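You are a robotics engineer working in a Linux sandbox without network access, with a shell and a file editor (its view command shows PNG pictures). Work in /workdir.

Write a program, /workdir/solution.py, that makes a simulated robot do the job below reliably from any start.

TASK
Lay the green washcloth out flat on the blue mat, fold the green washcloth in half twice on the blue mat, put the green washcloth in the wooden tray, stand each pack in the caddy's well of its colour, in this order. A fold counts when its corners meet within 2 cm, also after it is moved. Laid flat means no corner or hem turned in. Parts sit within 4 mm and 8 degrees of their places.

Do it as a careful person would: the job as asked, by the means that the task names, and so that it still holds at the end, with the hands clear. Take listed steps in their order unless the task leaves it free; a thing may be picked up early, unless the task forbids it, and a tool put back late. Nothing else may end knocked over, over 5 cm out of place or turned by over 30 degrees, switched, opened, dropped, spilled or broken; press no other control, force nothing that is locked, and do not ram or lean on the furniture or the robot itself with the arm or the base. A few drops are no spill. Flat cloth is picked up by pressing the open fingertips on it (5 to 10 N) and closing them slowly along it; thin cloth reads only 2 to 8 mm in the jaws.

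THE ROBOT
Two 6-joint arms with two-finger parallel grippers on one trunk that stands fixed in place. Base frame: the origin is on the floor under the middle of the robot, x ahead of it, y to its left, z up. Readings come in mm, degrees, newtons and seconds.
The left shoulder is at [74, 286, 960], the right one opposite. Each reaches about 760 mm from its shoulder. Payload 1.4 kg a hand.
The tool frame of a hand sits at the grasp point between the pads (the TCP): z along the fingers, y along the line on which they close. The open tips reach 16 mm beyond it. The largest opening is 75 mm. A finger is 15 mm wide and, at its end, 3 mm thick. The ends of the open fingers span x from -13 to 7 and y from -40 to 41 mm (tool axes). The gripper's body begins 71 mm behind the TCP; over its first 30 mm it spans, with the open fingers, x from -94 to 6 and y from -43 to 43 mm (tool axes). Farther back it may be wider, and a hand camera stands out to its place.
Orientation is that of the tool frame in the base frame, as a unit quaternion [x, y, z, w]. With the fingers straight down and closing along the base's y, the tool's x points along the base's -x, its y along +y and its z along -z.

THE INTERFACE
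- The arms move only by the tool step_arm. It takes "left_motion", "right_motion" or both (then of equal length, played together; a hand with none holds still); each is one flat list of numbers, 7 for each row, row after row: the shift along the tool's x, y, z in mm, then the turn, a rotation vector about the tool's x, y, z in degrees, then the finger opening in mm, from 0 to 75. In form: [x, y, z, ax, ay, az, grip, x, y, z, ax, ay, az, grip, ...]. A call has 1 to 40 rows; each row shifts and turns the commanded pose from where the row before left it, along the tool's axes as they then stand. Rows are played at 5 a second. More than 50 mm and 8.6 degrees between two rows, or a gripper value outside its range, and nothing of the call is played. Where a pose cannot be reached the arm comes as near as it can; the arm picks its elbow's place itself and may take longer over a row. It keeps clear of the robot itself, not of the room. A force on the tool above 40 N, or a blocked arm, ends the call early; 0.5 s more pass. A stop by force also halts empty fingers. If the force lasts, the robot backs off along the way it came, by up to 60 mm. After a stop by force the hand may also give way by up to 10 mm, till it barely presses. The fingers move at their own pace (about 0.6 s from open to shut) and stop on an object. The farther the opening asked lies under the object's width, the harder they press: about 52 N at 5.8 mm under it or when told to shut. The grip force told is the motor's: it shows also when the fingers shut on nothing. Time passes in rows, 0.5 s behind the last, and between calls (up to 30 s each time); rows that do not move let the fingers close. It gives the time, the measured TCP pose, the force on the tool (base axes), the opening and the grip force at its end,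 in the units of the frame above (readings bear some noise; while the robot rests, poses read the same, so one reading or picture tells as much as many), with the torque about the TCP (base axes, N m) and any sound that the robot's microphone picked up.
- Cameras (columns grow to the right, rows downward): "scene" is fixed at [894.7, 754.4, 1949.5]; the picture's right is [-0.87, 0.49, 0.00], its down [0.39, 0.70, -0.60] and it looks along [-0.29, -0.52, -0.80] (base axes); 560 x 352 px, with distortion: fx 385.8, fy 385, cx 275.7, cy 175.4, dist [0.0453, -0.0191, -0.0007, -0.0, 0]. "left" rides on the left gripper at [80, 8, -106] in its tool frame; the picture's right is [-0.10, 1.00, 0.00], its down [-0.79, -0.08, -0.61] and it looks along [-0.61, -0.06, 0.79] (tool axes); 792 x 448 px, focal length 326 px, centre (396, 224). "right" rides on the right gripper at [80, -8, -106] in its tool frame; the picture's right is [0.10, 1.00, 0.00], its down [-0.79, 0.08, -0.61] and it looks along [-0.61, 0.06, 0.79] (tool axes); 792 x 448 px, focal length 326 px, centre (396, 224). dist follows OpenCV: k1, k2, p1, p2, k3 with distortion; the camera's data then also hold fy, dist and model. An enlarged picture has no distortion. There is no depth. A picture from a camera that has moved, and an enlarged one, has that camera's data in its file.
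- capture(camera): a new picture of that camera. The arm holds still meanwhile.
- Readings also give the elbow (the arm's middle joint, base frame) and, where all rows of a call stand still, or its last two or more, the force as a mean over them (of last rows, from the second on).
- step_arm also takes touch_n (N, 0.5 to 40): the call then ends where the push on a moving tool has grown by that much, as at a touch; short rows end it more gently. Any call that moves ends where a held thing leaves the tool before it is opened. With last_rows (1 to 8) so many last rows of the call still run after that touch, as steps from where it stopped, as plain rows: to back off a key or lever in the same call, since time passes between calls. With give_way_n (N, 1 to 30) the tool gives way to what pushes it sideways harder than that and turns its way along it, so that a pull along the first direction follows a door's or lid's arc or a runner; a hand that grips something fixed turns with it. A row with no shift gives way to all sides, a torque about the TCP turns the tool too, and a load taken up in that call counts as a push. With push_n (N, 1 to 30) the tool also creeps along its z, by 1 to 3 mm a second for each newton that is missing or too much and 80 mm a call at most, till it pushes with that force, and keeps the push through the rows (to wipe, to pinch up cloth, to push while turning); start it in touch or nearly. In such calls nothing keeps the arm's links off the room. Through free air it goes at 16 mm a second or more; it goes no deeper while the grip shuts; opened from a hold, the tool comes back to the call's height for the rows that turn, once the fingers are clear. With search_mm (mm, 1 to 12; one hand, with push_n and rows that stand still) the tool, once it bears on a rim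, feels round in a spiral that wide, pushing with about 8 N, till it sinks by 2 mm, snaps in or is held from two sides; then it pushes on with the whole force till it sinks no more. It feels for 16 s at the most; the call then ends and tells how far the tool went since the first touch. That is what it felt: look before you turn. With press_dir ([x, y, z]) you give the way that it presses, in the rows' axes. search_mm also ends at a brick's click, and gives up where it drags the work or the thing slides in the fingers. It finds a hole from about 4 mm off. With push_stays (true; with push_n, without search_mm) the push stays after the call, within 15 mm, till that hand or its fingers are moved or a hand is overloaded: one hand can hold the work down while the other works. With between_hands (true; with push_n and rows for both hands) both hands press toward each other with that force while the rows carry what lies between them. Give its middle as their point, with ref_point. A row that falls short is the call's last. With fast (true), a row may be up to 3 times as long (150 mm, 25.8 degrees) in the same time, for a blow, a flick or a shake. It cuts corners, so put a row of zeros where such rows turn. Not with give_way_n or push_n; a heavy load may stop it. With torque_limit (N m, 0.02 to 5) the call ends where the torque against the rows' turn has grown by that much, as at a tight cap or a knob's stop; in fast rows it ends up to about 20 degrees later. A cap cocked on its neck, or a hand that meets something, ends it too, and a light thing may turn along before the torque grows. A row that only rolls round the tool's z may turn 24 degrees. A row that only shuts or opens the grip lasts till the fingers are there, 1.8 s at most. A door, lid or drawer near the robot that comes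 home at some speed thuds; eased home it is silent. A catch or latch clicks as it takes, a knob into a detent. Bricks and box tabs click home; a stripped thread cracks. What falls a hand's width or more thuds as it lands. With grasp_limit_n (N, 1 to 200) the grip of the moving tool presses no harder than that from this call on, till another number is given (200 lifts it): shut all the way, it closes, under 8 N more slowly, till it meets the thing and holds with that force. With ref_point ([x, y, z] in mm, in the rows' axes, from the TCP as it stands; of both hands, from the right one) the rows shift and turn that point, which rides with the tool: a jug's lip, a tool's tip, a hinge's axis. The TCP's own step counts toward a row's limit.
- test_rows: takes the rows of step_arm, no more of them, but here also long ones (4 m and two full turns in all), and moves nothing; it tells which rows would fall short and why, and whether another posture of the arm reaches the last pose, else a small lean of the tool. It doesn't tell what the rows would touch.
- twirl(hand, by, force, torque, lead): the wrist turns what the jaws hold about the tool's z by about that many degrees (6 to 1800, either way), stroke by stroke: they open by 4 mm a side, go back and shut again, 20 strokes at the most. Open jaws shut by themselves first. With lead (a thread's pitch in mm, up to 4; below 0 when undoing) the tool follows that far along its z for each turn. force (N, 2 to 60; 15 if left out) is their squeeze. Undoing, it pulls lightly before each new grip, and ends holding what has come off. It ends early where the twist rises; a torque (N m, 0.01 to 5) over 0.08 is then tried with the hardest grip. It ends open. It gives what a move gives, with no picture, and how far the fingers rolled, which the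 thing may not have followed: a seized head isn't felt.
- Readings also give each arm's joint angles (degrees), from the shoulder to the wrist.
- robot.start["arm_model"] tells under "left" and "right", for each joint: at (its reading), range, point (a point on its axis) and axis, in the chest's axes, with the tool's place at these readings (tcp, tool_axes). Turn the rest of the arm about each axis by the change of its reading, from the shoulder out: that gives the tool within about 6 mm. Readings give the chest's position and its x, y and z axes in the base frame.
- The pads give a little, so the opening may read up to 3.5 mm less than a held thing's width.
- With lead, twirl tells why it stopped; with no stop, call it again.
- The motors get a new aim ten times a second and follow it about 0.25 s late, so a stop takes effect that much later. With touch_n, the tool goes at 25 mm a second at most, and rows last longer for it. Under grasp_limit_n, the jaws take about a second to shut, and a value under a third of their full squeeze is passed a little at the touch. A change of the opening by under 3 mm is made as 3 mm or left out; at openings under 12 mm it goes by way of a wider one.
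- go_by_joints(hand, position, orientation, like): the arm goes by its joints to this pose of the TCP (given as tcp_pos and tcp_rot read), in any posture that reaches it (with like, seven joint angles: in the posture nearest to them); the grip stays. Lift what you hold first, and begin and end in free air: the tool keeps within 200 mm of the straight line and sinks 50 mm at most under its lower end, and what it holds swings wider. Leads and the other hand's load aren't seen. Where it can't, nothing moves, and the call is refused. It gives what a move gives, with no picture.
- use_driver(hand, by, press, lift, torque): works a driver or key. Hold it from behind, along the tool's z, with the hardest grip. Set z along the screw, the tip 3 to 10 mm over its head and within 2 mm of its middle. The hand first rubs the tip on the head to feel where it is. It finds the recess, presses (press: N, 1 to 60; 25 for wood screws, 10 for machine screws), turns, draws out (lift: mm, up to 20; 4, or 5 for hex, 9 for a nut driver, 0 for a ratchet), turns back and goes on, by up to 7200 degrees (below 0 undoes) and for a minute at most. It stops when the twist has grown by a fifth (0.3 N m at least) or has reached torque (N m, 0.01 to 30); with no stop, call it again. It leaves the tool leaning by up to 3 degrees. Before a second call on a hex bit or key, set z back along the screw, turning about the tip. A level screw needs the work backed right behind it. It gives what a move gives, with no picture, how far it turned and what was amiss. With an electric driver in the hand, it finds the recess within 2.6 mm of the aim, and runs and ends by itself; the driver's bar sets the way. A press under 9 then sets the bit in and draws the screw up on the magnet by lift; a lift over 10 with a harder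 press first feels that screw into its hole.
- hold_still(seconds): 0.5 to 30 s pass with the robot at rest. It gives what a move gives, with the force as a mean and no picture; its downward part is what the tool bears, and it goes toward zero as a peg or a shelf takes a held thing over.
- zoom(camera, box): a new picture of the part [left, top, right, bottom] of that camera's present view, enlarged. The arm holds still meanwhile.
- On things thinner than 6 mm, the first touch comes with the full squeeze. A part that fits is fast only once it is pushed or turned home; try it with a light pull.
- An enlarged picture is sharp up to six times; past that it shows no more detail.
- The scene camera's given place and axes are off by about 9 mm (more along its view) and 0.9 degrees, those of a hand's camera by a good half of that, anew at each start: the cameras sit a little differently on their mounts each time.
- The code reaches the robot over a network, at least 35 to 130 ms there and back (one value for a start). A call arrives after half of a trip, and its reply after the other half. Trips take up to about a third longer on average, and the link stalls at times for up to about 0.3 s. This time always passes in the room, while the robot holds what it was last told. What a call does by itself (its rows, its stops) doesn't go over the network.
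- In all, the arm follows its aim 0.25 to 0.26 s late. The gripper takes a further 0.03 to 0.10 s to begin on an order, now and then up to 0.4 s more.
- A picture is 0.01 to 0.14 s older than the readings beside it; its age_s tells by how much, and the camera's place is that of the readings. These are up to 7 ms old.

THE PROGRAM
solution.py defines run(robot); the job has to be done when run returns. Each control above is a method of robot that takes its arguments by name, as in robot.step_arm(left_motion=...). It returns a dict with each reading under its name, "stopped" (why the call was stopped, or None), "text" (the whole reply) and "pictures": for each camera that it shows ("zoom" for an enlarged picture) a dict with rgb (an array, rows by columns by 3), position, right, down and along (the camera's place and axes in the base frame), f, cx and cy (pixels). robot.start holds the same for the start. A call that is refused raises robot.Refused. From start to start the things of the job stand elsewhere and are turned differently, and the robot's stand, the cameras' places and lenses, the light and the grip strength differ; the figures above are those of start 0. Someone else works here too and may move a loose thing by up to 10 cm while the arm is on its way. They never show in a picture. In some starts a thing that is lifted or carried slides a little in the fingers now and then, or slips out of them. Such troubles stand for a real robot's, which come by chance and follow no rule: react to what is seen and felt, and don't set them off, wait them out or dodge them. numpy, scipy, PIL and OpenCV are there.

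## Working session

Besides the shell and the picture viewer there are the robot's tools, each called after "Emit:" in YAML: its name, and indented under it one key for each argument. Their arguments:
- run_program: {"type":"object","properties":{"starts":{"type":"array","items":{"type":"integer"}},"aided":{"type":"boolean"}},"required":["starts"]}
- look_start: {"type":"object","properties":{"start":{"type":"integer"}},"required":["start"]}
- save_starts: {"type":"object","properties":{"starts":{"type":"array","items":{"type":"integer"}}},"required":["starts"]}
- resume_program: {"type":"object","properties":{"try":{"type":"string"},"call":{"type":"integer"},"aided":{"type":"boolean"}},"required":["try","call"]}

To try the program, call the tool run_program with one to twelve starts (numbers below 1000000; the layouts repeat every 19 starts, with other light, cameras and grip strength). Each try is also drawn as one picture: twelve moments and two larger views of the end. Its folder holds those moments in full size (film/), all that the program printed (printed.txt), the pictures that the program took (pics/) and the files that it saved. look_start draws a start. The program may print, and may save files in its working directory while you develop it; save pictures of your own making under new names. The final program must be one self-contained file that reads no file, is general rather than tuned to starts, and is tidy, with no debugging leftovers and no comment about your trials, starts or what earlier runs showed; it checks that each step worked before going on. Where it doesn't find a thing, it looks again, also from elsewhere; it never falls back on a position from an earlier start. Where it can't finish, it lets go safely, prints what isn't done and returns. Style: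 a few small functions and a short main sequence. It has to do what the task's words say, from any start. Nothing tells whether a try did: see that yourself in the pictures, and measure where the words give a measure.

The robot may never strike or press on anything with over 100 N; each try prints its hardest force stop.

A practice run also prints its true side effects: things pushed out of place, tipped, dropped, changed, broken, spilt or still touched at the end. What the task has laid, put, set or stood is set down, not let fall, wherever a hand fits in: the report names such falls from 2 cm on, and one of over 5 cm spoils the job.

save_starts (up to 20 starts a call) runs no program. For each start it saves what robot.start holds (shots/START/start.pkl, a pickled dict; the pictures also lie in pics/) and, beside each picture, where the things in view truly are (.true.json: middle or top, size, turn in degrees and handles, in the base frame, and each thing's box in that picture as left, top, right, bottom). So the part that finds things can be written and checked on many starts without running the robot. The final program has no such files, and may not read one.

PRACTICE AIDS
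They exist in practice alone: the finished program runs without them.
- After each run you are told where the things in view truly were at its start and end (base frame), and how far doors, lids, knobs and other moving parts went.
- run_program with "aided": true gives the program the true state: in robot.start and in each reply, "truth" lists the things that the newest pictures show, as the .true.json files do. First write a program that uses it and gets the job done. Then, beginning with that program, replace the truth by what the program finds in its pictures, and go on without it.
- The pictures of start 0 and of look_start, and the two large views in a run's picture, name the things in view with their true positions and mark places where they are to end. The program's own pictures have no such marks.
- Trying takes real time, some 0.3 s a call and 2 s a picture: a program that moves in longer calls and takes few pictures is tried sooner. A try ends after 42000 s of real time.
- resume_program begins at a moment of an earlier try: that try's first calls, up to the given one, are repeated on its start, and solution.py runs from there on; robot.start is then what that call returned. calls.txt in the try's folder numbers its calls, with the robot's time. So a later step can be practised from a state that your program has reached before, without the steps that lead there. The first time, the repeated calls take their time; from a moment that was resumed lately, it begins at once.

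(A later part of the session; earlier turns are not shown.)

```bash
cd /workdir && cat src/f_cloth.py
```

```text
# ---------------------------------------------------------------- laying the cloth flat

CORNER_INSET, HEM_SPAN = 22.0, 192.0
HANGING = [(280, 285), (305, 262)]      # the held hem's way, as (distance from its last place, height)
LAYING = [(255, 220), (140, 120), (55, 46), (15, 20), (15, 10)]


def flat_place(rig):
    return on_mat(rig, np.array([417, max(10, rig.mat[1] - 5)]), CLOTH + np.array([16, 40]))


def is_square(cloth):
    tips = cloth.tips()
    sides, diagonals = (norm(tips - np.roll(tips, k, 0)) for k in (1, 2))
    return cloth.area > 0.965 * CLOTH ** 2 and sides.min() > CLOTH - 12 and diagonals.min() > 1.35 * CLOTH


def lies_flat(rig, cloth):
    """Whether the cloth is a whole square, laid where and how the folds need it."""
    return (is_square(cloth) and abs(cloth.yaw - rig.mat[2]) < 9 and norm(cloth.centre - flat_place(rig)) < 40
            and off_mat(rig, cloth.outline) < 0)


def off_mat(rig, points):
    """How far the farthest of the points lies beyond the mat's edge."""
    return (np.abs((points - rig.mat[:2]) @ turn('z', rig.mat[2])[:2, :2]) - MAT_SIZE / 2).max()


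def both_hands(rig, points, way, width):
    """How awkward it is for the hands to pinch a left and a right point, infinite if they cannot, and their spots."""
    yaw = heading(points[0] - points[1]) - 90
    effort, spots = abs(yaw) / 3, {}
    if abs(yaw) > 62 or points[:, 0].min() < rig.mat[0] - MAT_SIZE[0] / 2 - 15:
        return np.inf, None
    for arm, point in zip(rig.arms, points):
        R = leaning(arm, point, PINCH_HEIGHTS, yaw - 10 * arm.side * way, most=45)
        if R is None or clearance(tip_pose(point, TABLE, R), width, cloth_blocks(rig)) < 9:
            return np.inf, None
        effort, spots[arm] = effort + 0.6 * tilt_of(R), (point, R)
    return effort, spots


def hem_spots(rig, corners, way):
    """The same for the corners of the near (way is 1) or the far (-1) hem."""
    yaw = heading(corners[0] - corners[1]) - 90
    return both_hands(rig, corners + 15 * way * toward(yaw) + np.outer([-10, 10], toward(yaw + 90)), way, 48)


def hem_doubt(cloth, first, last):
    """How unlike a whole hem the outline is from one of its corners to another; infinite if it cannot be one."""
    (i, _, blunt), (j, _, blunter) = first, last
    hem = np.roll(cloth.outline, -i, 0)[:(j - i) % len(cloth.outline) + 1]
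    axes = turn('z', heading(hem[-1] - hem[0]))[:2, :2]
    chord, bow = norm(hem[-1] - hem[0]), np.abs((hem - hem[0]) @ axes[:, 1]).max()
    sticks_out = np.abs((cloth.outline - (hem[0] + hem[-1]) / 2) @ axes[:, 0]).max() - CLOTH / 2
    if 236 < 2 * len(hem) < 285 and chord > 220 and bow < 30 and sticks_out < 32 and max(blunt, blunter) < 70:
        return blunt + blunter + bow + 2 * max(0, sticks_out - 8)
    return np.inf


def hem_plans(rig, cloth):
    """Hems that lie open along the outline, as (cost, their left and right corner, way)."""
    for first, last in itertools.permutations(cloth.corners(), 2):
        doubt, corners = hem_doubt(cloth, first, last), cloth.outline[[first[0], last[0]]]
        way = 1 if corners[0, 1] > corners[1, 1] else -1
        if doubt < np.inf:
            yield doubt + hem_spots(rig, corners[::way], way)[0], corners[::way], way


def take_hem(rig, corners, way):
    """Pinch both corners of a hem after a close look at each; tells whether both hands hold."""
    yaw, spots = heading(corners[0] - corners[1]) - 90, hem_spots(rig, corners, way)[1]
    if spots is None:
        return False
    hover(rig, spots, 48)
    for arm, corner in zip(rig.arms, corners):
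        seen = free_corner(rig.look(arm), yaw + arm.side * (90 + 45 * way), corner, 45)
        if seen is not None:
            spots[arm] = spots[arm][0] + seen - corner, spots[arm][1]
    return pinch(rig, spots, corners.mean(0)) or set_down(rig, rig.arms)


def hang_up(rig, span, way, place, stops=(), rest=6):
    """Lift what both hands hold to over a place, turning it square to the mat."""
    left, right = (arm.tip[:2] for arm in rig.arms)
    start, turned, yaw = (left + right) / 2, heading(left - right) - 90, rig.mat[2]
    lift = [(start + (place - start) * part, turned + wrap(yaw - turned) * part, 70 + 215 * part) for part in np.linspace(0, 1, 5)]
    return carry_hem(rig, span, way, lift + list(stops), rest=rest)


def spread_out(rig, way, span=HEM_SPAN, hanging=False):
    """Let the cloth hang still from both hands, and lay it on the mat by drawing it after them."""
    trail, yaw = way * toward(rig.mat[2]), rig.mat[2]
    hem = flat_place(rig) - trail * CLOTH / 2 + toward(yaw + 90) * max(0, span - HEM_SPAN) / 2
    hang, lay = ([(hem + trail * out, yaw, up) for out, up in stops] for stops in (HANGING, LAYING))
    hung = carry_hem(rig, span, way, hang, rest=6) if hanging else hang_up(rig, span, way, hem + 150 * trail, hang)
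    if not (hung and carry_hem(rig, span, way, lay, 30)):
        return set_down(rig, rig.arms)
    let_go(rig, rig.arms, 40, hem)
    return True


def stretch_plans(rig, cloth):
    """Pairs of far-apart corners to stretch a folded cloth by, as (cost, left and right point, spots or None)."""
    for first, last in itertools.combinations(cloth.corners(), 2):
        points = np.array(sorted((cloth.outline[k] + 34 * inward for k, inward, _ in (first, last)), key=lambda p: -p[1]))
        if norm(points[0] - points[1]) > 168:
            doubt = min(hem_doubt(cloth, first, last), hem_doubt(cloth, last, first),
                        170 + first[2] + last[2] - 0.3 * norm(points[0] - points[1]))
            effort, spots = both_hands(rig, points, 1, NARROW)
            yield doubt + min(effort, 70), points, spots


def stretch(rig, spots):
    """Take the top layer at two spots, pull it taut in the air, shake it out and lay it down."""
    hover(rig, spots, NARROW)
    if not pinch_top(rig, spots):
        return set_down(rig, rig.arms)
    span, yaw = norm(rig.left.tip - rig.right.tip), rig.mat[2]
    place = np.array([370, flat_place(rig)[1] + 25])
    held = hang_up(rig, span, 1, place, rest=2)
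    while held and span < 310 and (rig.right.force - rig.left.force)[:2] @ toward(yaw + 90) < 10:
        span += 15
        held = carry_hem(rig, span, 1, [(place, yaw, 285)], rest=2)
    span = max(168, span - 15)
    shake = [(place + side * toward(yaw), yaw, 285) for side in (40, -40) * 4]
    return held and carry_hem(rig, span, 1, shake, 44) and spread_out(rig, 1, span, True) or set_down(rig, rig.arms)


def prospect(rig, centre, goal):
    """The effort of taking a near hem once the cloth has been drawn to a goal, where it trails as a square, more or less."""
    efforts = []
    for shift, turned in (([0, 0], 0), ([-20, 0], 7), ([20, 0], -7), ([0, -20], -7), ([0, 20], 7)):
        axis = heading(goal - centre) + turned
        square = rectangle(goal + shift - 150 * toward(axis), (CLOTH, CLOTH), axis + 45)
        to_tray = norm(np.linspace(square, np.roll(square, 1, 0), 5) - rig.tray.centre).min()
        effort = min(hem_spots(rig, square[[k - 1, k]], 1)[0] for k in range(4))
        efforts.append(min(effort, 100) + 0.5 * max(0, 0.6 * TRAY - to_tray))
    return np.mean(efforts)


def is_stack(cloth):
    return 0.8 * cloth.size.prod() < cloth.area < 0.6 * CLOTH ** 2


def grips_on(rig, cloth):
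    """Where to pinch the cloth, as (point, the way inward, doubt, opening); a narrow pinch takes a stack's top layer alone."""
    if is_stack(cloth):     # its free corners are nearest to the left arm
        inwards = [toward(cloth.yaw + angle) for angle in (45, 135, -135, -45)]
        return [(tip + 38 * inward, inward, 0.3 * norm(tip - rig.left.base[:2]), NARROW) for tip, inward in zip(cloth.tips(), inwards)]
    return ([(cloth.outline[k] + CORNER_INSET * inward, inward, blunt, 50) for k, inward, blunt in cloth.corners()]
            + [(p + 25 * unit(cloth.centre - p), unit(cloth.centre - p), 130, 50) for p in cloth.outline[::40]])


def drag_plans(rig, cloth):
    """Ways to draw the cloth out by a corner, onto the mat or back off it, as (cost, hand, spot, opening, last pose)."""
    blocks = cloth_blocks(rig)
    goals = [rig.mat[:2] + offset for offset in itertools.product(range(-150, 181, 30), range(-120, 91, 30))]
    goals = [(goal, prospect(rig, cloth.centre, goal)) for goal in goals if 280 < goal[0] < 640]
    goals = sorted(goals, key=lambda goal: goal[1])[:24] + [(np.array([max(340, rig.mat[0] - 110), rig.mat[1] + 400]), 90)]
    for (point, inward, blunt, width), arm in itertools.product(grips_on(rig, cloth), rig.arms):
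        for awkward, R in hand_poses(arm, point, PINCH_HEIGHTS, heading(inward), blocks, width, 45, 180)[:1]:
            for goal, dearer in goals:
                against = abs(wrap(heading(goal - point) - heading(point - cloth.centre)))
                cost = blunt + dearer + 0.3 * against + max(0, against - 80) + 0.4 * max(0, 320 - norm(goal - point))
                yaw = yaw_of(R) + np.clip(wrap(heading(cloth.centre - goal) - heading(inward)), -45, 45)
                for later, last in hand_poses(arm, goal, [TABLE + 12], yaw, blocks, 30, 90)[:1]:
                    later += 3 * max(0, tilt_of(last) - 36)
                    yield cost + 0.6 * awkward + 0.3 * later, arm, (point, R), width, tip_pose(goal, TABLE + 28, last)


def drag(rig, arm, spot, width, last, high):
    """Draw the cloth low over the table, where it springs open as it trails; a stack is first hung up."""
    hover(rig, {arm: spot}, width)
    if not (pinch_top if width == NARROW else pinch)(rig, {arm: spot}):
        return set_down(rig, [arm])
    point, R = spot
    way = np.linspace(at(point, TRAY_TOP), at(last[0], TRAY_TOP), 30)
    high = high or min(block.distance(way).min() for block in cloth_blocks(rig)[1:]) < 25
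    if not (rig.move({arm: [tip_pose(point, TABLE + (240 if high else 28), R)]}) and rig.swing({arm: last}, 25, 0)):
        return set_down(rig, [arm])
    rig.move({arm: [shifted(arm.aim, -UP * 16)]}, rest=1)
    let_go(rig, [arm])
    return True


def lay_flat(rig):
    """Draw or stretch the cloth open until a hem can be taken, and lay it out by that; gives its outline."""
    chance, tried = np.random.default_rng(0), []

    def cheapest(plans):
        return min((plan for plan in plans if plan[0] < np.inf), default=None,
                   key=lambda plan: plan[0] + chance.normal(0, 4 * len(tried)))

    while len(tried) < 30:
        cloth = see_cloth(rig)
        share, slid = cloth.area / CLOTH ** 2, tried[-1:] == ['slide']
        if lies_flat(rig, cloth):
            return cloth
        hems = hem_plans(rig, cloth) if share > 0.6 and not set(tried[-3:]) <= {1, -1} or len(tried) < 3 and share > 0.6 else ()
        hem = cheapest((cost + 80 * (tried[-1:] == [way]), corners, way) for cost, corners, way in hems)
        pairs = stretch_plans(rig, cloth) if (tried or is_stack(cloth)) and tried[-3:] != ['stretch'] * 3 else ()
        pair = cheapest(plan for plan in pairs if plan[-1] or not slid)
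        if is_square(cloth) and not slid and slide(rig, cloth, flat_place(rig), rig.mat[2] - cloth.yaw):
            tried.append('slide')
        elif hem:
            tried.append(hem[-1])
            take_hem(rig, *hem[1:]) and spread_out(rig, hem[-1])
        elif pair and pair[-1]:
            tried.append('stretch')
            stretch(rig, pair[-1])
        elif pair and slide(rig, cloth, flat_place(rig), wrap(90 - heading(pair[1][0] - pair[1][1]), 180)):
            tried.append('slide')
        else:
            tried.append('drag')
            plan = cheapest(drag_plans(rig, cloth))
            plan and drag(rig, *plan[1:], high=len(tried) > 1 and share < 0.6 or is_stack(cloth))
    raise GiveUp('the washcloth could not be laid flat')


# ---------------------------------------------------------------- folding it and putting it away

TOP_LAYER_SHIFT = 8.5       # leftward; the second fold takes it up
SQUEEZE_TILT = 33           # an upright hand would shear the pad's layers
PAD_INSET, PAD_OPENING = 22.0, 44
FLAP_GRIP, FLAP_FOOT, FLAP_RISE, FLAP_OPENING = np.array([34.0, 17]), np.array([41.0, -28]), 78.0, 54


def fold_once(rig, cloth):
    """Hang the cloth up by its near corners, lay its free half away from the robot and bring them back onto the free hem."""
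    yaw = cloth.yaw
    if not take_hem(rig, cloth.tips()[[3, 0]], 1):
        return False
    left, right = (arm.tip[:2] for arm in rig.arms)
    hem = (left + right) / 2

    def carry(*stops, step=25.0):
        return carry_hem(rig, norm(left - right), 1, [(hem + out * toward(yaw), yaw, up) for out, up in stops], step)

    carry((5, 120))
    landing = [(-25, 270), (-20, 240), (35, 197), (105, 135), (115, 100), (92, 82)]
    for stops in (landing, [(72, 70)], [(58, 63)]) * 4:     # a corner may turn under as it lands
        if not carry(*stops):
            return set_down(rig, rig.arms)
        free = free_hem(rig, yaw)
        if free:
            break
    else:
        return spread_out(rig, 1) and False
    hem, yaw = free
    carry((36, 48))
    hem, yaw = free_hem(rig, yaw) or free
    hem = hem + TOP_LAYER_SHIFT * toward(yaw + 90)
    carry((16, 30), (4.5, 14), step=12)
    rig.settle(rig.arms, 1.5, 1)
    let_go(rig, rig.arms, 40, hem)
    return True


def free_hem(rig, yaw):
    """The middle and the heading of the hem that lies under the two hands; None unless both its corners show."""
    left = free_corner(rig.look(rig.left), yaw + 135, rig.left.tip, 130)
    right = None if left is None else free_corner(rig.look(rig.right), yaw - 135, rig.right.tip, 130)
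    if right is not None and abs(norm(left - right) - CLOTH) < 12:
        return (left + right) / 2, heading(left - right) - 90
    return None


def flap_plan(rig, right, left):
    """The better hand to carry a strip's near right corner onto its near left: (cost, hand, first spot, last spot)."""
    yaw, plans = heading(left - right) - 90, [(np.inf, None, None, None)]
    axes = turn('z', yaw)[:2, :2]
    for arm in rig.arms:
        start, goal = right + axes @ FLAP_GRIP, left + axes @ FLAP_FOOT
        first = leaning(arm, start, PINCH_HEIGHTS, yaw, most=48, roll=7)      # the outer finger reaches down to the mat
        last = leaning(arm, goal, (TABLE + 15, TABLE + 100), yaw, most=48, roll=-50)
        spots = (start, first), (goal, last)
        if all(R is not None and clearance(tip_pose(p, TABLE + 15, R), FLAP_OPENING, cloth_blocks(rig)) > 4 for p, R in spots):
            plans.append((max(72 * abs(first[2, 0]), 93 * abs(last[2, 0])) + 8 * (arm is rig.right), arm, *spots))
    return min(plans, key=lambda plan: plan[0])


def strip_places(rig, strip):
    """Where on the mat the strip could lie for its fold, as (cost, centre, yaw)."""
    for x, y, yaw in itertools.product(range(-140, 41, 20), range(-20, 41, 12), range(-30, 31, 10)):
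        box = rectangle(rig.mat[:2] + [x, y], strip.size, yaw)
        if off_mat(rig, box) < -6:
            effort = 12 + 0.05 * norm(box.mean(0) - strip.centre) + 0.2 * abs(yaw - strip.yaw)
            yield flap_plan(rig, box[0], box[3])[0] + effort, box.mean(0), yaw


def take_flap(rig, arm, strip, spot):
    """Pinch the strip's right end after a close look at it; tells whether both its layers are held."""
    hover(rig, {arm: spot}, FLAP_OPENING)
    fit = realign(strip, rig.look(arm), strip.squared(-135), 100)
    held = fit is not None and pinch(rig, {arm: (spot[0] + fit[:2], spot[1])}, strip.centre) and arm.width > ONE_HELD
    return held or set_down(rig, [arm])


def fold_again(rig, strip):
    """Carry the strip's right end over to its left, leaning the hand so that the flap springs open flat."""
    right, left = strip.squared(-135), strip.squared(135)
    across = unit(left - right)
    cost, arm, spot, end = flap_plan(rig, right, left)
    cost = np.inf if off_mat(rig, strip.outline) > 2 else cost
    if cost > 34:
        better, centre, yaw = min(strip_places(rig, strip), key=lambda place: place[0])
        if better < cost and slide(rig, strip, centre, yaw - strip.yaw):
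            return False
    if arm is None or not take_flap(rig, arm, strip, spot):
        return False
    first, (goal, last) = spot[1], end
    goal = goal + 20 * toward(strip.yaw) * (toward(strip.yaw) @ (last - first)[:2, 2])      # pitching the hand swings the flap's end sideways
    start = arm.tip[:2]

    def arc(parts, end):
        poses = []
        for part in parts:
            R = between((start, first), (start, last), part)[1]
            point = start + (end - start) * (1 - np.cos(np.pi * part)) / 2
            poses.append((at(point, TABLE + 18 + FLAP_RISE * np.sin(np.pi * part)) - R @ TIP, R))
        return rig.move({arm: poses}, 15, rest=1) and holds(arm)

    if not arc(np.linspace(0.1, 0.8, 8), goal - 15 * across):
        return set_down(rig, [arm])
    moved = np.zeros(3)
    for look in range(4):       # the lower half slides a little with each move of the flap
        fit = realign(strip, rig.look(arm), left, 100, moved)
        change, moved = (0, moved) if fit is None else (norm((fit - moved)[:2]), fit)
        if look and change < 3:
            break
        arc([0.91], goal + moved[:2])
    arc([1], goal + moved[:2])
    rig.settle([arm], 1.5, 1)
    slip_out(rig, arm, 36)
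    return True


def tray_plans(rig, arm):
    """Ways to end with the pad inside the tray, as (cost, the way from the held corner across the pad, last pose)."""
    tray, blocks = rig.tray, cloth_blocks(rig)
    for off, nearer, z in itertools.product(range(-45, 46, 5), (0, 12, 24), range(2, 42, 6)):
        yaw = arm.bearing(tray.centre) + off
        middle = tray.centre - toward(arm.bearing(tray.centre)) * nearer
        corners = (rectangle(middle, (120, 120), yaw + 45) - tray.centre) @ turn('z', tray.yaw)[:2, :2]
        room, point = TRAY / 2 - 5 - np.abs(corners).max(), middle - toward(yaw) * (85 - PAD_INSET)
        R = leaning(arm, point, [TRAY_FLOOR + z], yaw, SQUEEZE_TILT, 62) if room > 8 else None
        if R is not None and clearance(tip_pose(point, TRAY_FLOOR + z, R), PAD_OPENING, blocks) > 6:
            yield 1.2 * z + 0.6 * tilt_of(R) - room + 0.1 * abs(off), toward(yaw), tip_pose(point, TRAY_FLOOR + z, R)


def nearest_in_reach(arm, pose, most_tilt):
    for back in range(0, 300, 8):
        nearer = shifted(pose, -back * at(toward(arm.bearing(pose[0])), 0))
        R = leaning(arm, nearer[0] + nearer[1] @ TIP, [nearer[0][2]], yaw_of(pose[1]), int(tilt_of(pose[1])), most_tilt)
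        if R is not None:
            return tip_pose(nearer[0] + nearer[1] @ TIP, nearer[0][2], R)
    return pose


def take_pad(rig, arm, pad, tilt):
    """Squeeze the corner where the cloth's four corners lie and lift it; tells whether all of them came along."""
    inward, corner = toward(pad.yaw - 45), pad.squared(135)
    corner = corner + inward * ((pad.tip(pad.yaw + 135) - corner) @ inward)
    point = corner + PAD_INSET * inward
    grasps = (facing(pad.yaw - 45, lean) for lean in sorted(range(0, 40, 3), key=lambda lean: abs(lean - tilt)))
    R = next((R for R in grasps for poses in [[tip_pose(point, z, R) for z in PINCH_HEIGHTS]]
              if all(arm.reaches(pose) and clearance(pose, 75, cloth_blocks(rig)) > 9 for pose in poses)), None)
    if R is None:
        return False
    hover(rig, {arm: (point, R)}, 75)
    fit = realign(pad, rig.look(arm), corner, 100)
    if fit is None or norm(fit[:2]) > 20 or not pinch(rig, {arm: (point, R)}, layers=4):
        return set_down(rig, [arm])
    rig.move({arm: [tip_pose(point, TABLE + 50, R)]}, 15, rest=1)
    view = rig.look(arm)
    if not holds(arm) or sample(is_cloth(view), view.pixels(ring(corner + 14 * inward, 8, ONE_LAYER[0]))).mean() > 0.3:
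        rig.move({arm: [tip_pose(point, TABLE + 5, R)]}, 10)
        let_go(rig, [arm], PAD_OPENING)
        return False
    return rig.move({arm: [tip_pose(point + 50 * inward, TABLE + 180, R)]}, 15)


def into_tray(rig, pad):
    """Carry the pad by its four corners, and lay it in the tray by drawing it back."""
    arm = rig.left
    see_tray(rig)
    plan = min(tray_plans(rig, arm), key=lambda plan: plan[0], default=None)
    if plan is None:
        raise GiveUp('the wooden tray is out of reach')
    _, across, last = plan
    if not take_pad(rig, arm, pad, tilt_of(last[1])):
        return False
    lay = [nearest_in_reach(arm, shifted(last, at(across * out, up)), 66) for out, up in ((130, 165), (130, 115), (50, 35))]
    if not (holds(arm) and rig.swing({arm: lay[0]}, 20) and holds(arm)
            and rig.move({arm: lay[1:] + [last]}, 15, rest=1)):
        return set_down(rig, [arm])
    arm.grip = arm.width
    rig.set_grip([arm], PAD_OPENING, rows=10)
    above = shifted(last, UP * 70)
    rig.move({arm: [shifted(last, UP * 12 - 15 * last[1][:, 2]), shifted(above, -30 * last[1][:, 2])]}, 12)
    arm.grip = 0.0
    rig.move({arm: [above, tip_pose(last[0] + last[1] @ TIP, TRAY_FLOOR + 10, last[1]), above]}, 10)      # smooths the ridge that the fingers left
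    return True


def is_strip(rig, cloth):
    return cloth.fills([115, 240], [150, 288], 32) and cloth.area > 0.488 * CLOTH ** 2


def is_pad(rig, cloth):
    return cloth.fills(115, 158, 28)


def is_in_tray(rig, cloth):
    return cloth.fills(112, 165, 32) and norm(cloth.centre - rig.tray.centre) < 50


def put_cloth_away(rig):
    """Lay the cloth flat, fold it twice and put it in the tray; a step that fails is repeated, or all is begun anew."""
    steps = (fold_once, fold_again, into_tray)
    states = ((lies_flat, ONE_LAYER), (is_strip, TWO_LAYERS), (is_pad, FOUR_LAYERS), (is_in_tray, FOUR_LAYERS))
    done, cloth = 0, lay_flat(rig)
    for _ in range(24):
        went = steps[done](rig, cloth)
        done += went
        cloth = see_cloth(rig, states[done][1])
        if not states[done][0](rig, cloth):
            done, cloth = 0, lay_flat(rig)
        if done == len(steps):
            return
    raise GiveUp('the washcloth could not be folded and put in the tray')
```

```bash
cd /workdir && cat src/h_packs.py; cat dev/harness.py dev/e27.py dev/e45.py dev/story.py dev/build.sh
```

```text
# ---------------------------------------------------------------- standing the packs in their wells

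PACK_GRIP = 36.0        # newtons
PACKS_TOP = WELL_FLOOR + 110


def update_wells(packs, seen):
    """The wells keep their pattern: move it as a whole to where most of them were seen, and add the new ones."""
    pairs = [(pack.well, well) for pack, well in zip(packs, seen) if pack.well is not None and well is not None]
    if len(pairs) >= 3:
        old, new = (np.array(side) @ [1, 1j] for side in zip(*pairs))
        turns = [((new[j] - new[i]) / (old[j] - old[i]), i) for i, j in itertools.permutations(range(len(old)), 2)]
        agree = max((np.abs((old - old[i]) * spin / abs(spin) + new[i] - new) < 5 for spin, i in turns), key=np.sum)
        old, new = old[agree], new[agree]
        spin = np.exp(1j * np.angle(np.vdot(old - old.mean(), new - new.mean())))
        for pack in packs:
            if pack.well is not None and agree.sum() >= 3:
                moved = (pack.well @ [1, 1j] - old.mean()) * spin + new.mean()
                pack.well = np.array([moved.real, moved.imag])
    for pack, well in zip(packs, seen):
        pack.well = well if pack.well is None else pack.well


def take_stock(rig, packs):
    """Look over the table's right side, from more places while a pack or a well is missing."""
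    views = []
    for count, offset in enumerate(((-130, -340), (60, -350), (-170, -230), (-60, -60), (-180, -450), (200, -380), (150, -80))):
        views += survey(rig, rig.right, at(rig.mat[:2] + offset, CADDY_TOP), 2, 440)
        if count == 0 or not views:
            continue
        find_wall(rig, views)
        low, high = np.array([rig.mat[0] - 240, rig.wall.centre[1] + 1000]), rig.mat[:2] + [420, 170]
        update_wells(packs, [find_well(views, pack, low, high)[0] for pack in packs])
        for pack in packs:
            foot, axis, match = find_pack(views, pack, low, high)
            if match > 0.22 and axis[2] < 1:
                middle = foot + axis * pack.height / 2
                close = survey(rig, rig.right, middle, 3, 370)
                if len(close) > 1:
                    foot, axis, match = find_pack(close, pack, middle[:2] - 110, middle[:2] + 110)
            pack.foot, pack.axis = (foot, axis) if match > 0.22 else (None, None)
        if all(pack.foot is not None and pack.well is not None for pack in packs):
            return


def obstacles(rig, packs, but, caddy_top=CADDY_TOP):
    wells = np.array([pack.well for pack in packs if pack.well is not None])
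    along = np.linalg.svd(wells - wells.mean(0))[2][0]
    caddy = Block(wells.mean(0), caddy_top, (204, 152), heading(along))
    return [rig.wall, caddy] + [block for pack in packs if pack is not but for block in pack.blocks()]


def pose_cost(arm, pose, width, blocks):
    """How awkward and how tight it is to come down to a pose among the wall and the other blocks."""
    if not arm.reaches(pose, 4) or not arm.reaches(shifted(pose, UP * 35), 2):
        return np.inf
    room = min(clearance(pose, width, blocks), blocks[0].distance(arm.wrist_motor(pose)).min())
    roll = abs(wrap(yaw_of(pose[1]) - arm.bearing(pose[0])))
    stretched = not arm.reaches(shifted(pose, at(toward(arm.bearing(pose[0])) * 20, 45)), 2)
    misses = sum(norm(p - pose[0]) < 25 and norm(rotvec(R.T @ pose[1])) < 20 for p, R in arm.misses)
    return np.inf if room < 2 else max(0, 17 - room) ** 2 / 2 + roll / 8 + 30 * stretched + 30 * misses


def best_heading(arm, point, tilt, width, blocks):
    poses = [(point, facing(arm.bearing(point) + off, tilt)) for off in range(-105, 106, 15)]
    return min(((pose_cost(arm, pose, width, blocks), pose) for pose in poses), key=lambda item: item[0])


def plan_into_well(rig, packs, pack):
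    """The cheapest way to take a standing pack to its well, as (cost, opening, grasp, release)."""
    arm, plans = rig.right, []
    around, at_well = obstacles(rig, packs, pack), obstacles(rig, packs, pack, CADDY_TOP - 14)
    for tilt, height in itertools.product(range(0, 57, 7), {max(48, pack.shoulder - 8), max(48, pack.shoulder + 4)}):
        extra = tilt / 4 + (height > pack.shoulder) * 6
        if plans and min(plan[0] for plan in plans) < extra:
            continue
        second, release = best_heading(arm, at(pack.well, WELL_FLOOR + height), tilt, 2 * pack.radius + 9, at_well)
        for spare, dearer in ((18, 0), (10, 12)) if second < np.inf else ():
            first, grasp = best_heading(arm, pack.foot + UP * height, tilt, 2 * pack.radius + spare, around)
            plans.append((first + second + extra + dearer, 2 * pack.radius + spare, grasp, release))
    return min(plans, key=lambda plan: plan[0], default=(np.inf,))


def free_spot(rig, blocks):
    """A place on the mat with room round it, in easy reach of the right hand."""
    spots = [at((x, rig.mat[1] + y), MAT_TOP) for x in np.arange(rig.mat[0] - 140, 500, 40) for y in (-70, 0, 70)]
    return max(spots, key=lambda p: min(130, *(b.distance(p) for b in blocks)) - abs(norm((p - rig.right.base)[:2]) - 410))


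def plan_off_its_side(rig, packs, pack):
    """The cheapest way to stand a fallen pack on the mat, or else to lay it there where it can be taken better."""
    arm, blocks, plans = rig.right, obstacles(rig, packs, pack), []
    spot = free_spot(rig, blocks)
    width, rise = 2 * pack.radius + 16, np.degrees(np.arcsin(pack.axis[2]))
    for part, flip, tilt in itertools.product((0.6, 0.8, 0.35), (1, -1), range(-48, 49, 8)):
        point = pack.foot + pack.axis * part * pack.height + UP * max(0, 21 - pack.radius)
        grasp = point, facing(heading(flip * pack.axis), tilt)
        first = pose_cost(arm, grasp, width, blocks) + 100 * abs(part - 0.6)
        if first < np.inf:
            height = (point - pack.foot) @ pack.axis
            cost, release = best_heading(arm, at(spot, MAT_TOP + height), tilt + (90 - rise) * flip, width, blocks)
            plans.append((first + cost + 2 * max(0, abs(tilt + (90 - rise) * flip) - 40), width, grasp, release))
            for side in (-90, 90):
                release = at(spot, MAT_TOP + max(21, pack.radius)), facing(arm.bearing(spot) + side, tilt - rise * flip)
                plans.append((first + pose_cost(arm, release, width, blocks) + 300 + abs(tilt), width, grasp, release))
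    return min(plans, key=lambda plan: plan[0], default=(np.inf,))


def next_move(rig, packs):
    """The pack to move next and its plan: far and right wells come first, and packs that are hemmed in last."""
    waiting = [pack for pack in packs if pack.foot is not None and pack.well is not None and not pack.seated]
    options = []
    for rank, pack in enumerate(sorted(waiting, key=lambda pack: pack.well @ [-3, 1])):
        plan = (plan_into_well if pack.stands else plan_off_its_side)(rig, packs, pack)
        options.append((plan[0] + 25 * rank - 60 * (not pack.stands), pack, plan))
        if options[-1][0] < 25 * (rank + 1):
            break
    cost, pack, plan = min(options, key=lambda option: option[0], default=(np.inf, None, None))
    return (pack, *plan[1:]) if cost < np.inf else None


def lifted(arm, pose, z):
    return arm.leaned(shifted(pose, UP * max(0, z - pose[0][2])))


def grasp_pack(rig, pack, width, grasp):
    """Take a pack after another look at it; gives its foot and axis in the tool's frame, or None."""
    arm, middle = rig.right, pack.foot + pack.axis * pack.height / 2
    arm.grip = width
    above = lifted(arm, grasp, PACKS_TOP + 50)
    back = pose_to_see(arm, middle, yaw_of(grasp[1]), PACKS_TOP + 55, np.clip(tilt_of(grasp[1]) - 20, 0, 20), 20)
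    rig.swing({arm: back if back and min(clearance(back, width, []), rig.wall_room(arm, back, width)) > 15 else above})
    for first in (True, False):
        views = [rig.look(arm)]
        foot, axis, match = fit_standing(views, pack, pack.foot) if pack.stands else fit_lying(views, pack, pack.foot, pack.axis)
        if first and (match < 0.25 or norm(foot - pack.foot) > 13):
            return None
        if match > 0.3 and norm(foot - pack.foot) < (13 if first else 7):
            grasp, pack.foot, pack.axis = shifted(grasp, foot - pack.foot), foot, axis
        if first:
            if not (rig.swing({arm: lifted(arm, grasp, PACKS_TOP + 40)}, rest=0)
                    and rig.move({arm: [lifted(arm, grasp, grasp[0][2] + 35), grasp]}, 10, rest=2)):
                rig.move({arm: [lifted(arm, arm.aim, PACKS_TOP + 50)]}, 15)
                return None
        elif norm(arm.pose[0] - grasp[0]) > 2.5:
            rig.move({arm: [grasp]}, rest=2)
            rig.settle([arm], 1.5, 2)
    rig.set_grip([arm], 0, rows=4, grasp_limit_n=PACK_GRIP)
    p, R = arm.pose
    return ((pack.foot - p) @ R * [1, 0, 1], unit(pack.axis @ R * [1, 0, 1])) if carries(arm, pack) else None


def carries(arm, pack):
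    return 2 * pack.cap - 4 < arm.width < 2 * pack.radius + 3


def upright_at(foot, hold, R):
    """The pose near the orientation R in which the held pack stands upright with its foot at a point."""
    R = rotmat(np.degrees(np.cross(R @ hold[1], UP))) @ R
    return foot - R @ hold[0], R


def wells_shift(view, packs, pack):
    """By how much the rings around a pack's well lie off where they were thought to be."""
    known = [other for other in packs if other.well is not None]

    def score(x):
        parts = [np.array(ring_match([view], other, other.well + x)) * np.exp(-(norm(other.well - pack.well) / 60) ** 2)
                 for other in known]
        total, count = sum(parts)
        return total / (count + 6)

    tries = level_grid((-33, -33), (34, 34), 3.0, 0)[..., :2].reshape(-1, 2)
    shift, match = climb(score, tries[(score(tries) - norm(tries) / 600).argmax()], (1.2, 1.2))
    return shift if match > 0.1 else None


def watch_well(rig, packs, pack):
    """Bring the left hand's camera to where it sees a pack's well from the mat's side, past the other packs."""
    arm, wells = rig.left, np.array([other.well for other in packs if other.well is not None])
    middle, others, options = at(wells.mean(0), CADDY_TOP + 30), obstacles(rig, packs, pack)[2:], []
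    for yaw, distance, tilt in itertools.product(range(-90, -44, 8), range(400, 700, 40), range(5, 50, 8)):
        R = facing(yaw, tilt)
        pose = middle - facing(yaw, tilt + 22)[:, 2] * distance - R @ arm.mount[0], R
        if pose[0][1] > wells[:, 1].max() + 230 and pose[0][2] > 860 and arm.reaches(pose, 5):
            line = np.linspace(at(pack.well, CADDY_TOP + 5), arm.camera_pose(pose)[0], 60)
            hidden = pack.radius - min([pack.radius] + [block.distance(line).min() for block in others])
            options.append((yaw + distance / 12 + abs(tilt - 25) / 2 + 3 * hidden, pose))
    arm.grip = 0.0
    _, pose = min(options, key=lambda option: option[0], default=(0, arm.aim))
    if norm(pose[0] - arm.aim[0]) > 30:
        rig.swing({arm: pose})


def sight_held(rig, packs, pack, hold):
    """Look at the held pack and at the rings with both cameras; gives how the pack sits in the fingers."""
    p, R = rig.right.pose
    foot, axis = p + R @ hold[0], R @ hold[1]
    around = box_points((-45, 45), (-45, 45), (-8, foot[2] + pack.height + 12 - CADDY_TOP), 200) + at(pack.well, CADDY_TOP)
    views = [rig.look(rig.right), close_look(rig, rig.left, around)]
    shift = wells_shift(views[0], packs, pack)
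    for other in packs if shift is not None else ():
        other.shift_well(shift)
    shift = wells_shift(views[1], packs, pack)
    if shift is None:
        return hold
    views[1].place = views[1].place - at(shift, 0)
    fingers = np.split(hand_points((p, R), rig.right.width)[0], 2)
    views[1].free &= ~covered_by(views[1], fingers, int(3 * views[1].focal[0] / norm(p - views[1].place)))
    foot, seen_axis, match = fit_free(views, pack, foot, axis)
    return ((foot - p) @ R, seen_axis @ R if norm(seen_axis - axis) > 0.08 else hold[1]) if match > 0.2 else hold


def into_well(rig, packs, pack, hold, R):
    """Bring the held pack's foot over its ring by sight and lower it; tells whether it went in."""
    arm = rig.right

    def lower(z, step, off=(0, 0)):
        rig.move({arm: [upright_at(at(pack.well + off, z), hold, R)]}, step, rest=2)
        return arm.pose[0] + arm.pose[1] @ hold[0]

    lower(CADDY_TOP + 24, 12)
    rig.settle([arm], 2.0, 2)
    hold = sight_held(rig, packs, pack, hold)
    for off in ((0, 0), (0, 0), (1.5, 0), (-1.5, 0), (0, 1.5), (0, -1.5), (3, 0), (-3, 0)):
        for _ in range(3):
            lower(CADDY_TOP + 6, 6, off)
            rig.settle([arm], 1.0, 2)
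            if not carries(arm, pack):
                return False
            hold = sight_held(rig, packs, pack, hold)
            if norm((arm.pose[0] + arm.pose[1] @ hold[0] - at(pack.well + off, CADDY_TOP + 6)) * [1, 1, 0.3]) < 1.6:
                break
        if lower(CADDY_TOP - 6, 3, off)[2] < CADDY_TOP - 3.2 and lower(CADDY_TOP - 14, 3, off)[2] < CADDY_TOP - 9:
            lower(WELL_FLOOR, 4, off)
            pack.foot, pack.axis = at(pack.well, WELL_FLOOR), UP
            return True
        lower(CADDY_TOP + 12, 6)
    return False


def carry_pack(rig, pack, hold, goal):
    """Lift the held pack over the others and bring it above a pose; tells whether it is still held."""
    arm, high = rig.right, PACKS_TOP + 18 + norm(hold[0])
    rig.move({arm: [lifted(arm, shifted(arm.aim, UP), high)]}, 18)
    if carries(arm, pack):
        rig.swing({arm: lifted(arm, goal, high)}, 30, rest=0)
    return carries(arm, pack)


def move_pack(rig, packs, pack, width, grasp, release):
    """Carry out one plan; tells whether the pack now stands in its well."""
    arm, stood, done = rig.right, pack.stands, False
    hold = grasp_pack(rig, pack, width, grasp)
    arm.misses.append(grasp if hold is None else release)       # should the pack be left over, it is tried another way
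    if hold is not None:
        if carry_pack(rig, pack, hold, release) and stood:
            watch_well(rig, packs, pack)
            done = into_well(rig, packs, pack, hold, release[1])
            if not done:
                rig.swing({rig.left: parked(rig.left)})
                spot = free_spot(rig, obstacles(rig, packs, pack))
                release = upright_at(spot, hold, facing(arm.bearing(spot), tilt_of(release[1])))
        if not done and carries(arm, pack) and carry_pack(rig, pack, hold, release):
            rig.move({arm: [lifted(arm, release, release[0][2] + 15), shifted(release, -UP)]}, 10, rest=2)
        width = 2 * pack.radius + 9
    if hold is not None or arm.grip == 0:
        rig.set_grip([arm], width, rows=3, grasp_limit_n=200)
        rig.move({arm: [lifted(arm, arm.aim, arm.aim[0][2] + 25), lifted(arm, shifted(arm.aim, UP * 26), PACKS_TOP + 50)]}, 15)
    return done


def stand_packs(rig):
    packs = all_packs()
    for _ in range(16):
        rig.swing({rig.left: parked(rig.left)})
        take_stock(rig, packs)
        if all(pack.well is not None and pack.seated for pack in packs):
            return
        move, watching = next_move(rig, packs), False
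        while move:
            clear_of_left = move[0].stands and move[0].foot[1] < rig.mat[1] - 130
            if watching and not clear_of_left:
                rig.swing({rig.left: parked(rig.left)})
            watching = move_pack(rig, packs, *move)
            move = next_move(rig, packs) if watching else None
    raise GiveUp('not in their wells: ' + ', '.join(p.name for p in packs if p.well is None or not p.seated))


# ---------------------------------------------------------------- dev harness
import pickle, time, traceback
np.set_printoptions(suppress=True, linewidth=220, precision=1)
_LOG = open('log.txt', 'w')
def log(*a):
    print(*a, file=_LOG, flush=True)
class Spy:
    def __init__(s, robot, n=0):
        s.r, s.n, s.start, s.Refused, s.truth, s.t0, s.clock, s.pics = robot, n, robot.start, robot.Refused, {}, time.time(), 0, []
        s.note(robot.start)
    def note(s, rep):
        for t in rep.get('truth') or []: s.truth[t['name']] = t
        s.clock = rep.get('clock', s.clock)
    def __getattr__(s, name):
        f = getattr(s.r, name)
        def g(**k):
            s.n += 1; t = time.time(); rep = f(**k); s.note(rep)
            o = {a: b for a, b in k.items() if 'motion' not in a}
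            hs = [a[:-7] for a in k if 'motion' in a]
            extra = [l for l in rep['text'].split('\n') if not l.startswith(('left_', 'right_', 'chest', 'clock', 'left joints allow', 'right joints allow', 'taken')) and 'times; it has' not in l]
            log(f'  #{s.n} t={s.clock} rt={time.time()-t:.1f} {name}', len(k[hs[0]+'_motion'])//7 if hs else '', o or '',
                *([f"{h[0]}:{rep[h+'_tcp_pos']} F{rep[h+'_force']} w{rep[h+'_gripper_width']}" for h in hs] if name == 'step_arm' else []), *extra)
            return rep
        return g
def _plain(o):
    return {k: v.__dict__ if isinstance(v, (Block, Shape)) else v for k, v in o.__dict__.items() if k not in ('robot', 'left', 'right', 'arms', 'reply', 'play', 'look')}
def save(rig, tag, **more):
    pickle.dump(dict(rig=_plain(rig), arms=[a.__dict__ for a in rig.arms], n=rig.robot.n, truth=rig.robot.truth, more=more), open(f'ck_{tag}.pkl', 'wb'))
    log('CHECKPOINT', tag, rig.robot.n)
def load(robot, path, fresh=None):
    d = pickle.load(open(path, 'rb')); rig = Rig.__new__(Rig); rig.__dict__.update(d['rig'])
    rig.robot = Spy(robot, d['n']); rig.robot.truth = d['truth']
    rig.left, rig.right = rig.arms = Arm('left'), Arm('right')
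    for a, s in zip(rig.arms, d['arms']): a.__dict__.update(s); a.errors = np.r_[a.errors, 0, 0][:17]; a.lag, a.droop = JOINT_LAG, np.zeros(6); a.lens = getattr(a, 'lens', None) or dict(f=326, cx=396, cy=224)
    if getattr(rig, 'wall', None) is None: rig.wall = Block([0, rig.mat[1] - 1540], 3000, (4000, 2000))
    elif isinstance(rig.wall, dict): w = rig.wall; rig.wall = Block([0, 0], 0); rig.wall.__dict__.update(w)
    if isinstance(getattr(rig, 'tray', None), dict): w = rig.tray; rig.tray = Shape.__new__(Shape); rig.tray.__dict__.update(w)
    if fresh:
        rig.robot.n = fresh
        for a in rig.arms: a.read(robot.start); a.forget_command(); a.stopped = True; a.grip = 0.0 if a.width < 15 else min(75.0, a.width)
    return rig, d['more']
def dump_view(v):
    return dict(rgb=v.rgb, focal=v.focal, centre=v.centre, place=v.place, axes=v.axes, arm=getattr(getattr(v, 'arm', None), 'name', None),
                joints=getattr(v, 'joints', None), way=getattr(v, 'way', None), width=getattr(v, 'width', None))
def scene_zoom(rig, point, radius, name=None):
    s = pickle.load(open(rig.start_file, 'rb'))['pictures']['scene'] if hasattr(rig, 'start_file') else rig.scene
    v = View(s); c = v.pixels(np.array(point, float)); r = radius * s['f'] / norm(np.array(point) - v.place)
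    box = [int(max(0, c[0]-1.6*r)), int(max(0, c[1]-r)), int(min(560, c[0]+1.6*r)), int(min(352, c[1]+r))]
    p = rig.robot.zoom(camera='scene', box=box)['pictures']['zoom']
    if name: cv2.imwrite(f'z_{name}.png', p['rgb'][..., ::-1])
    return p
def start(robot):
    rig = Rig(Spy(robot)); rig.scene = robot.start['pictures']['scene']
    return rig
def tilt_for(a, p, zs, yaw, least=0):
    for t in range(least, 90, 2):
        if all(a.reaches(tip_pose(p, z, facing(yaw, t))) for z in zs): return facing(yaw, t)
def cloth_truth(rig, tag=''):
    rig.robot.capture(camera='scene'); t = rig.robot.truth['green washcloth']
    log('CLOTH', tag, t['own_corners'], t['lies_open'], t['top_z']); return np.array(t['own_corners'])
def _brief(x):
    if isinstance(x, (Arm, Pack)): return x.name
    if isinstance(x, Shape): return 'S(%s %s yaw %.1f a %.2f u %d)' % (_brief(x.centre), _brief(x.size), x.yaw, x.area / CLOTH ** 2, len(x.unseen))
    if isinstance(x, np.ndarray): return str(x.round(2 if x.size and np.abs(x).max() <= 1.5 else 1).tolist()) if x.size <= 8 else ('R(%.0f,%.0f)' % (yaw_of(x), tilt_of(x)) if x.shape == (3, 3) else f'<{x.shape}>')
    if isinstance(x, (tuple, list)): return '(' + ' '.join(map(_brief, x[:8])) + ')'
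    if isinstance(x, dict): return '{' + ' '.join(_brief(k) + ':' + _brief(v) for k, v in x.items()) + '}'
    if isinstance(x, (float, np.floating)): return '%.2f' % x
    return str(x) if isinstance(x, (int, str, bool, np.bool_, np.integer, type(None))) else '.'
def trace(*names):
    def wrapped(name, f):
        def g(*a, **k):
            r = f(*a, **k); log(name, _brief([x for x in a if _brief(x).strip('(). ')]), '->', _brief(r)); return r
        return g
    for name in names: globals()[name] = wrapped(name, globals()[name])
def top_view(view, shape, centre=None, half=200, marks=(), scale=1.0, z=744):
    c = shape.centre if centre is None else centre
    g = level_grid(c - half, c + half, 1 / scale, z)[::-1, ::-1]; px = view.pixels(g).astype(np.float32)
    im = cv2.remap(view.rgb[..., ::-1].copy(), px[..., 0], px[..., 1], cv2.INTER_LINEAR)
    P = lambda p: tuple(int(round(v)) for v in ((c + half - p[:2]) * scale)[::-1])
    if shape is not None:
        for p in shape.outline[::2]: cv2.circle(im, P(p), 0, (0, 0, 255), -1)
        for k, inw, b in shape.corners():
            p = shape.outline[k]; cv2.line(im, P(p), P(p + 22 * inw), (255, 255, 255), 1); cv2.putText(im, '%d' % b, P(p - 12 * inw), 0, .45, (0, 255, 255), 1)
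    for m in marks: cv2.circle(im, P(np.array(m)), 3, (255, 0, 255), 1)
    return im

def gaps(rig, tag):
    """true corners, near to far"""
    if not rig.robot.truth: return
    rig.robot.capture(camera='scene'); t = rig.robot.truth['green washcloth']; C = np.array(t['own_corners'], float); C[:, :2] += rig.off
    log('TRUE', tag, C.round().astype(int).tolist(), 'mid', np.round(np.array(t['centre']) + at(rig.off, 0)), 'open', t['lies_open'], 'top', t['top_z'], 'spread %.0f' % max(norm(a[:2] - b[:2]) for a in C for b in C)); return C
def watch_cloth():
    """draw each outline that see_cloth gives"""
    global see_cloth
    inner, count = see_cloth, [0]
    def seen(rig, *a, **k):
        views, lk = [], rig.look
        def look(*b): views.append(lk(*b)); return views[-1]
        rig.look = look
        try: sh = inner(rig, *a, **k)
        finally: del rig.look
        t = rig.robot.truth.get('green washcloth'); C = np.array(t['own_corners'])[:, :2] + rig.off if t else ()
        pickle.dump((sh.__dict__, C), open('sh_%02d.pkl' % (count[0] + 1), 'wb'))
        count[0] += 1; cv2.imwrite('t_%02d.png' % count[0], top_view(views[0], sh, marks=C, z=sh.levels[-1], half=190 if sh.size.max() > 170 else 95, scale=1 if sh.size.max() > 170 else 2))
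        log('SEE', count[0], _brief(sh), 'views', len(views), 'lack %.1f fill %.3f' % (max(norm(sh.outline - c).min() for c in sh.box), sh.area / sh.size.prod()), *([np.round(C).astype(int).tolist(), [c[2] for c in t['own_corners']], t['lies_open'], 'spread %.0f' % max(norm(a - b) for a in C for b in C)] if t else []))
        return sh
    see_cloth = seen
def layers(rig, tag, yaw=None):
    """true corners from the bottom up, about their middle, in the axes of yaw"""
    C = gaps(rig, tag)
    if C is None: return
    P = (C[:, :2] - C[:, :2].mean(0)) @ turn('z', yaw or 0)[:2, :2]
    log('   ', tag, ' '.join('%s(%.0f,%.0f|%d)' % (n, *p, z) for n, p, z in zip('DCBA', P, C[:, 2]))); return C
def job():
    import json, fcntl
    with open('/workdir/dev/queue.json', 'r+') as f:
        fcntl.flock(f, fcntl.LOCK_EX); q = json.load(f); f.seek(0); f.truncate(); json.dump(q[1:], f)
    log('JOB', q[0]); return q[0]
def limit(rig, seconds):
    inner, t0 = rig.play, time.time()
    def play(*a, **k):
        if time.time() - t0 > seconds: raise RuntimeError('time limit')
        return inner(*a, **k)
    rig.play = play
def resume(robot, *paths):
    """the checkpoint whose joints match the start"""
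    import glob, re
    def miss(path):
        d = pickle.load(open(path, 'rb'))
        return sum(norm(a['joints'] - np.delete(np.array(robot.start[a['name'] + '_joint angles'], float), 2)) for a in d['arms'])
    path = min((f for p in paths for f in glob.glob('/workdir/runs/' + p)), key=miss); log('RESUME', path, miss(path))
    rig, more = load(robot, path)
    rig.scene = pickle.load(open('/workdir/shots/%s/start.pkl' % re.search(r'start(\d+)', path)[1], 'rb'))['pictures']['scene']
    return rig, more
watch_cloth(); trace('take_hem','free_corner','drag','slide','pinch','realign','free_hem','fold_once','fold_again','into_tray','set_down','watch_well')
exec(open('/workdir/dev/e15.py').read().split('def run(robot)')[0].replace("trace('grasp_pack','into_well','next_move')","trace('move_pack')").replace("; pickle.dump(DUMP,open('held.pkl','wb'))","; DUMP.clear()").replace('stocks>8','stocks>14'))
def staged(name):
    f=globals()[name]; n=[0]
    def g(rig,*a,**k):
        n[0]+=1; save(rig,'%s%d'%(name,n[0]),args=[x.__dict__ for x in a]); r=f(rig,*a,**k); layers(rig,name,getattr(a[0],'yaw',0) if a else 0); return r
    globals()[name]=g
for n in ('lay_flat','fold_once','fold_again','into_tray'): staged(n)
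def verdict(rig):
    T=rig.robot.truth; c=T['white hair wash caddy']; C=np.array(T['green washcloth']['own_corners'])[:,:2]
    offs=[(n[0],int(norm(np.array(T[m]['centre'][:2])-c['centre'][:2]-turn('z',c['yaw']+90)[:2,:2]@WELLS[n])),T[m].get('tilt')) for n,m in NAMES.items() if m in T]
    log('VERDICT spread %.0f'%max(norm(a-b) for a in C for b in C),*['%s%d/%s'%o for o in offs])
def run(robot):
    rig=start(robot); limit(rig,2400)
    try:
        views=calibrate(rig); find_wall(rig,views); T=rig.robot.truth
        rig.off=rig.mat[:2]-np.array(T['blue mat']['top'][:2]); see_tray(rig,views); log('MAT',rig.mat,'TRAY',_brief(rig.tray),T['wooden tray']['centre'][:2]+rig.off,T['wooden tray']['yaw'])
        put_cloth_away(rig); save(rig,'packs'); stand_packs(rig); stand_down(rig); verdict(rig); print('done')
    except Exception as e:
        log(traceback.format_exc()); print('EXC',e)
# cycles with recovery and the corner data set
exec(open('/workdir/dev/e40.py').read()); trace('pinch_top','spread_out','take_pad','take_flap')
_pinch=pinch
def pinch(rig,spots,*a,**k):
    w={arm:arm.grip for arm in spots}; r=_pinch(rig,spots,*a,**k); log('PINCH',[(arm.name[0],w[arm],arm.width) for arm in spots]); return r
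# one line per see: outcome and the action after it
import sys,glob,re
for run in sorted(r for p in sys.argv[1:] for r in glob.glob('runs/'+p)):
    out=[]
    for l in open(run+'/log.txt'):
        w=l.split()
        if l.startswith('SEE'): out.append('%s:%s'%(w[1],re.search(r' a (\S+)',l)[1].lstrip('0'))+(' sp%s'%w[-1] if w[-2]=='spread' and int(w[-1])<70 else ''))
        elif l.startswith('CYCLE'): out.append("\n  "+l.strip())
        elif l.startswith('PINCH'): out.append('('+' '.join('%s%.0f>%.1f'%p for p in eval(l[6:].replace('np.float64','')))+')')
        elif l.startswith('free_hem'): out.append('h-' if 'None' in l.split('->')[1] else 'h+')
        elif re.match(r'(drag|slide|stretch|spread_out|fold_once|fold_again|into_tray) ',l): out.append(w[0].upper()+('' if 'True' in w[-1] else '!'))
        elif re.match(r'\w*(Error|GiveUp)',l): out.append(l.strip()[:60])
        elif 'stopped in' in l and 'held thing' not in l or 'short' in l: out.append('[STOP %s]'%w[0])
    print(run[5:],' '.join(out))
#!/bin/bash
# usage: dev/build.sh experiment.py  -> solution.py
cd /workdir; cat $(ls src/[a-y]_*.py) dev/harness.py "$1" > solution.py; python3 -m py_compile solution.py && echo built
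```

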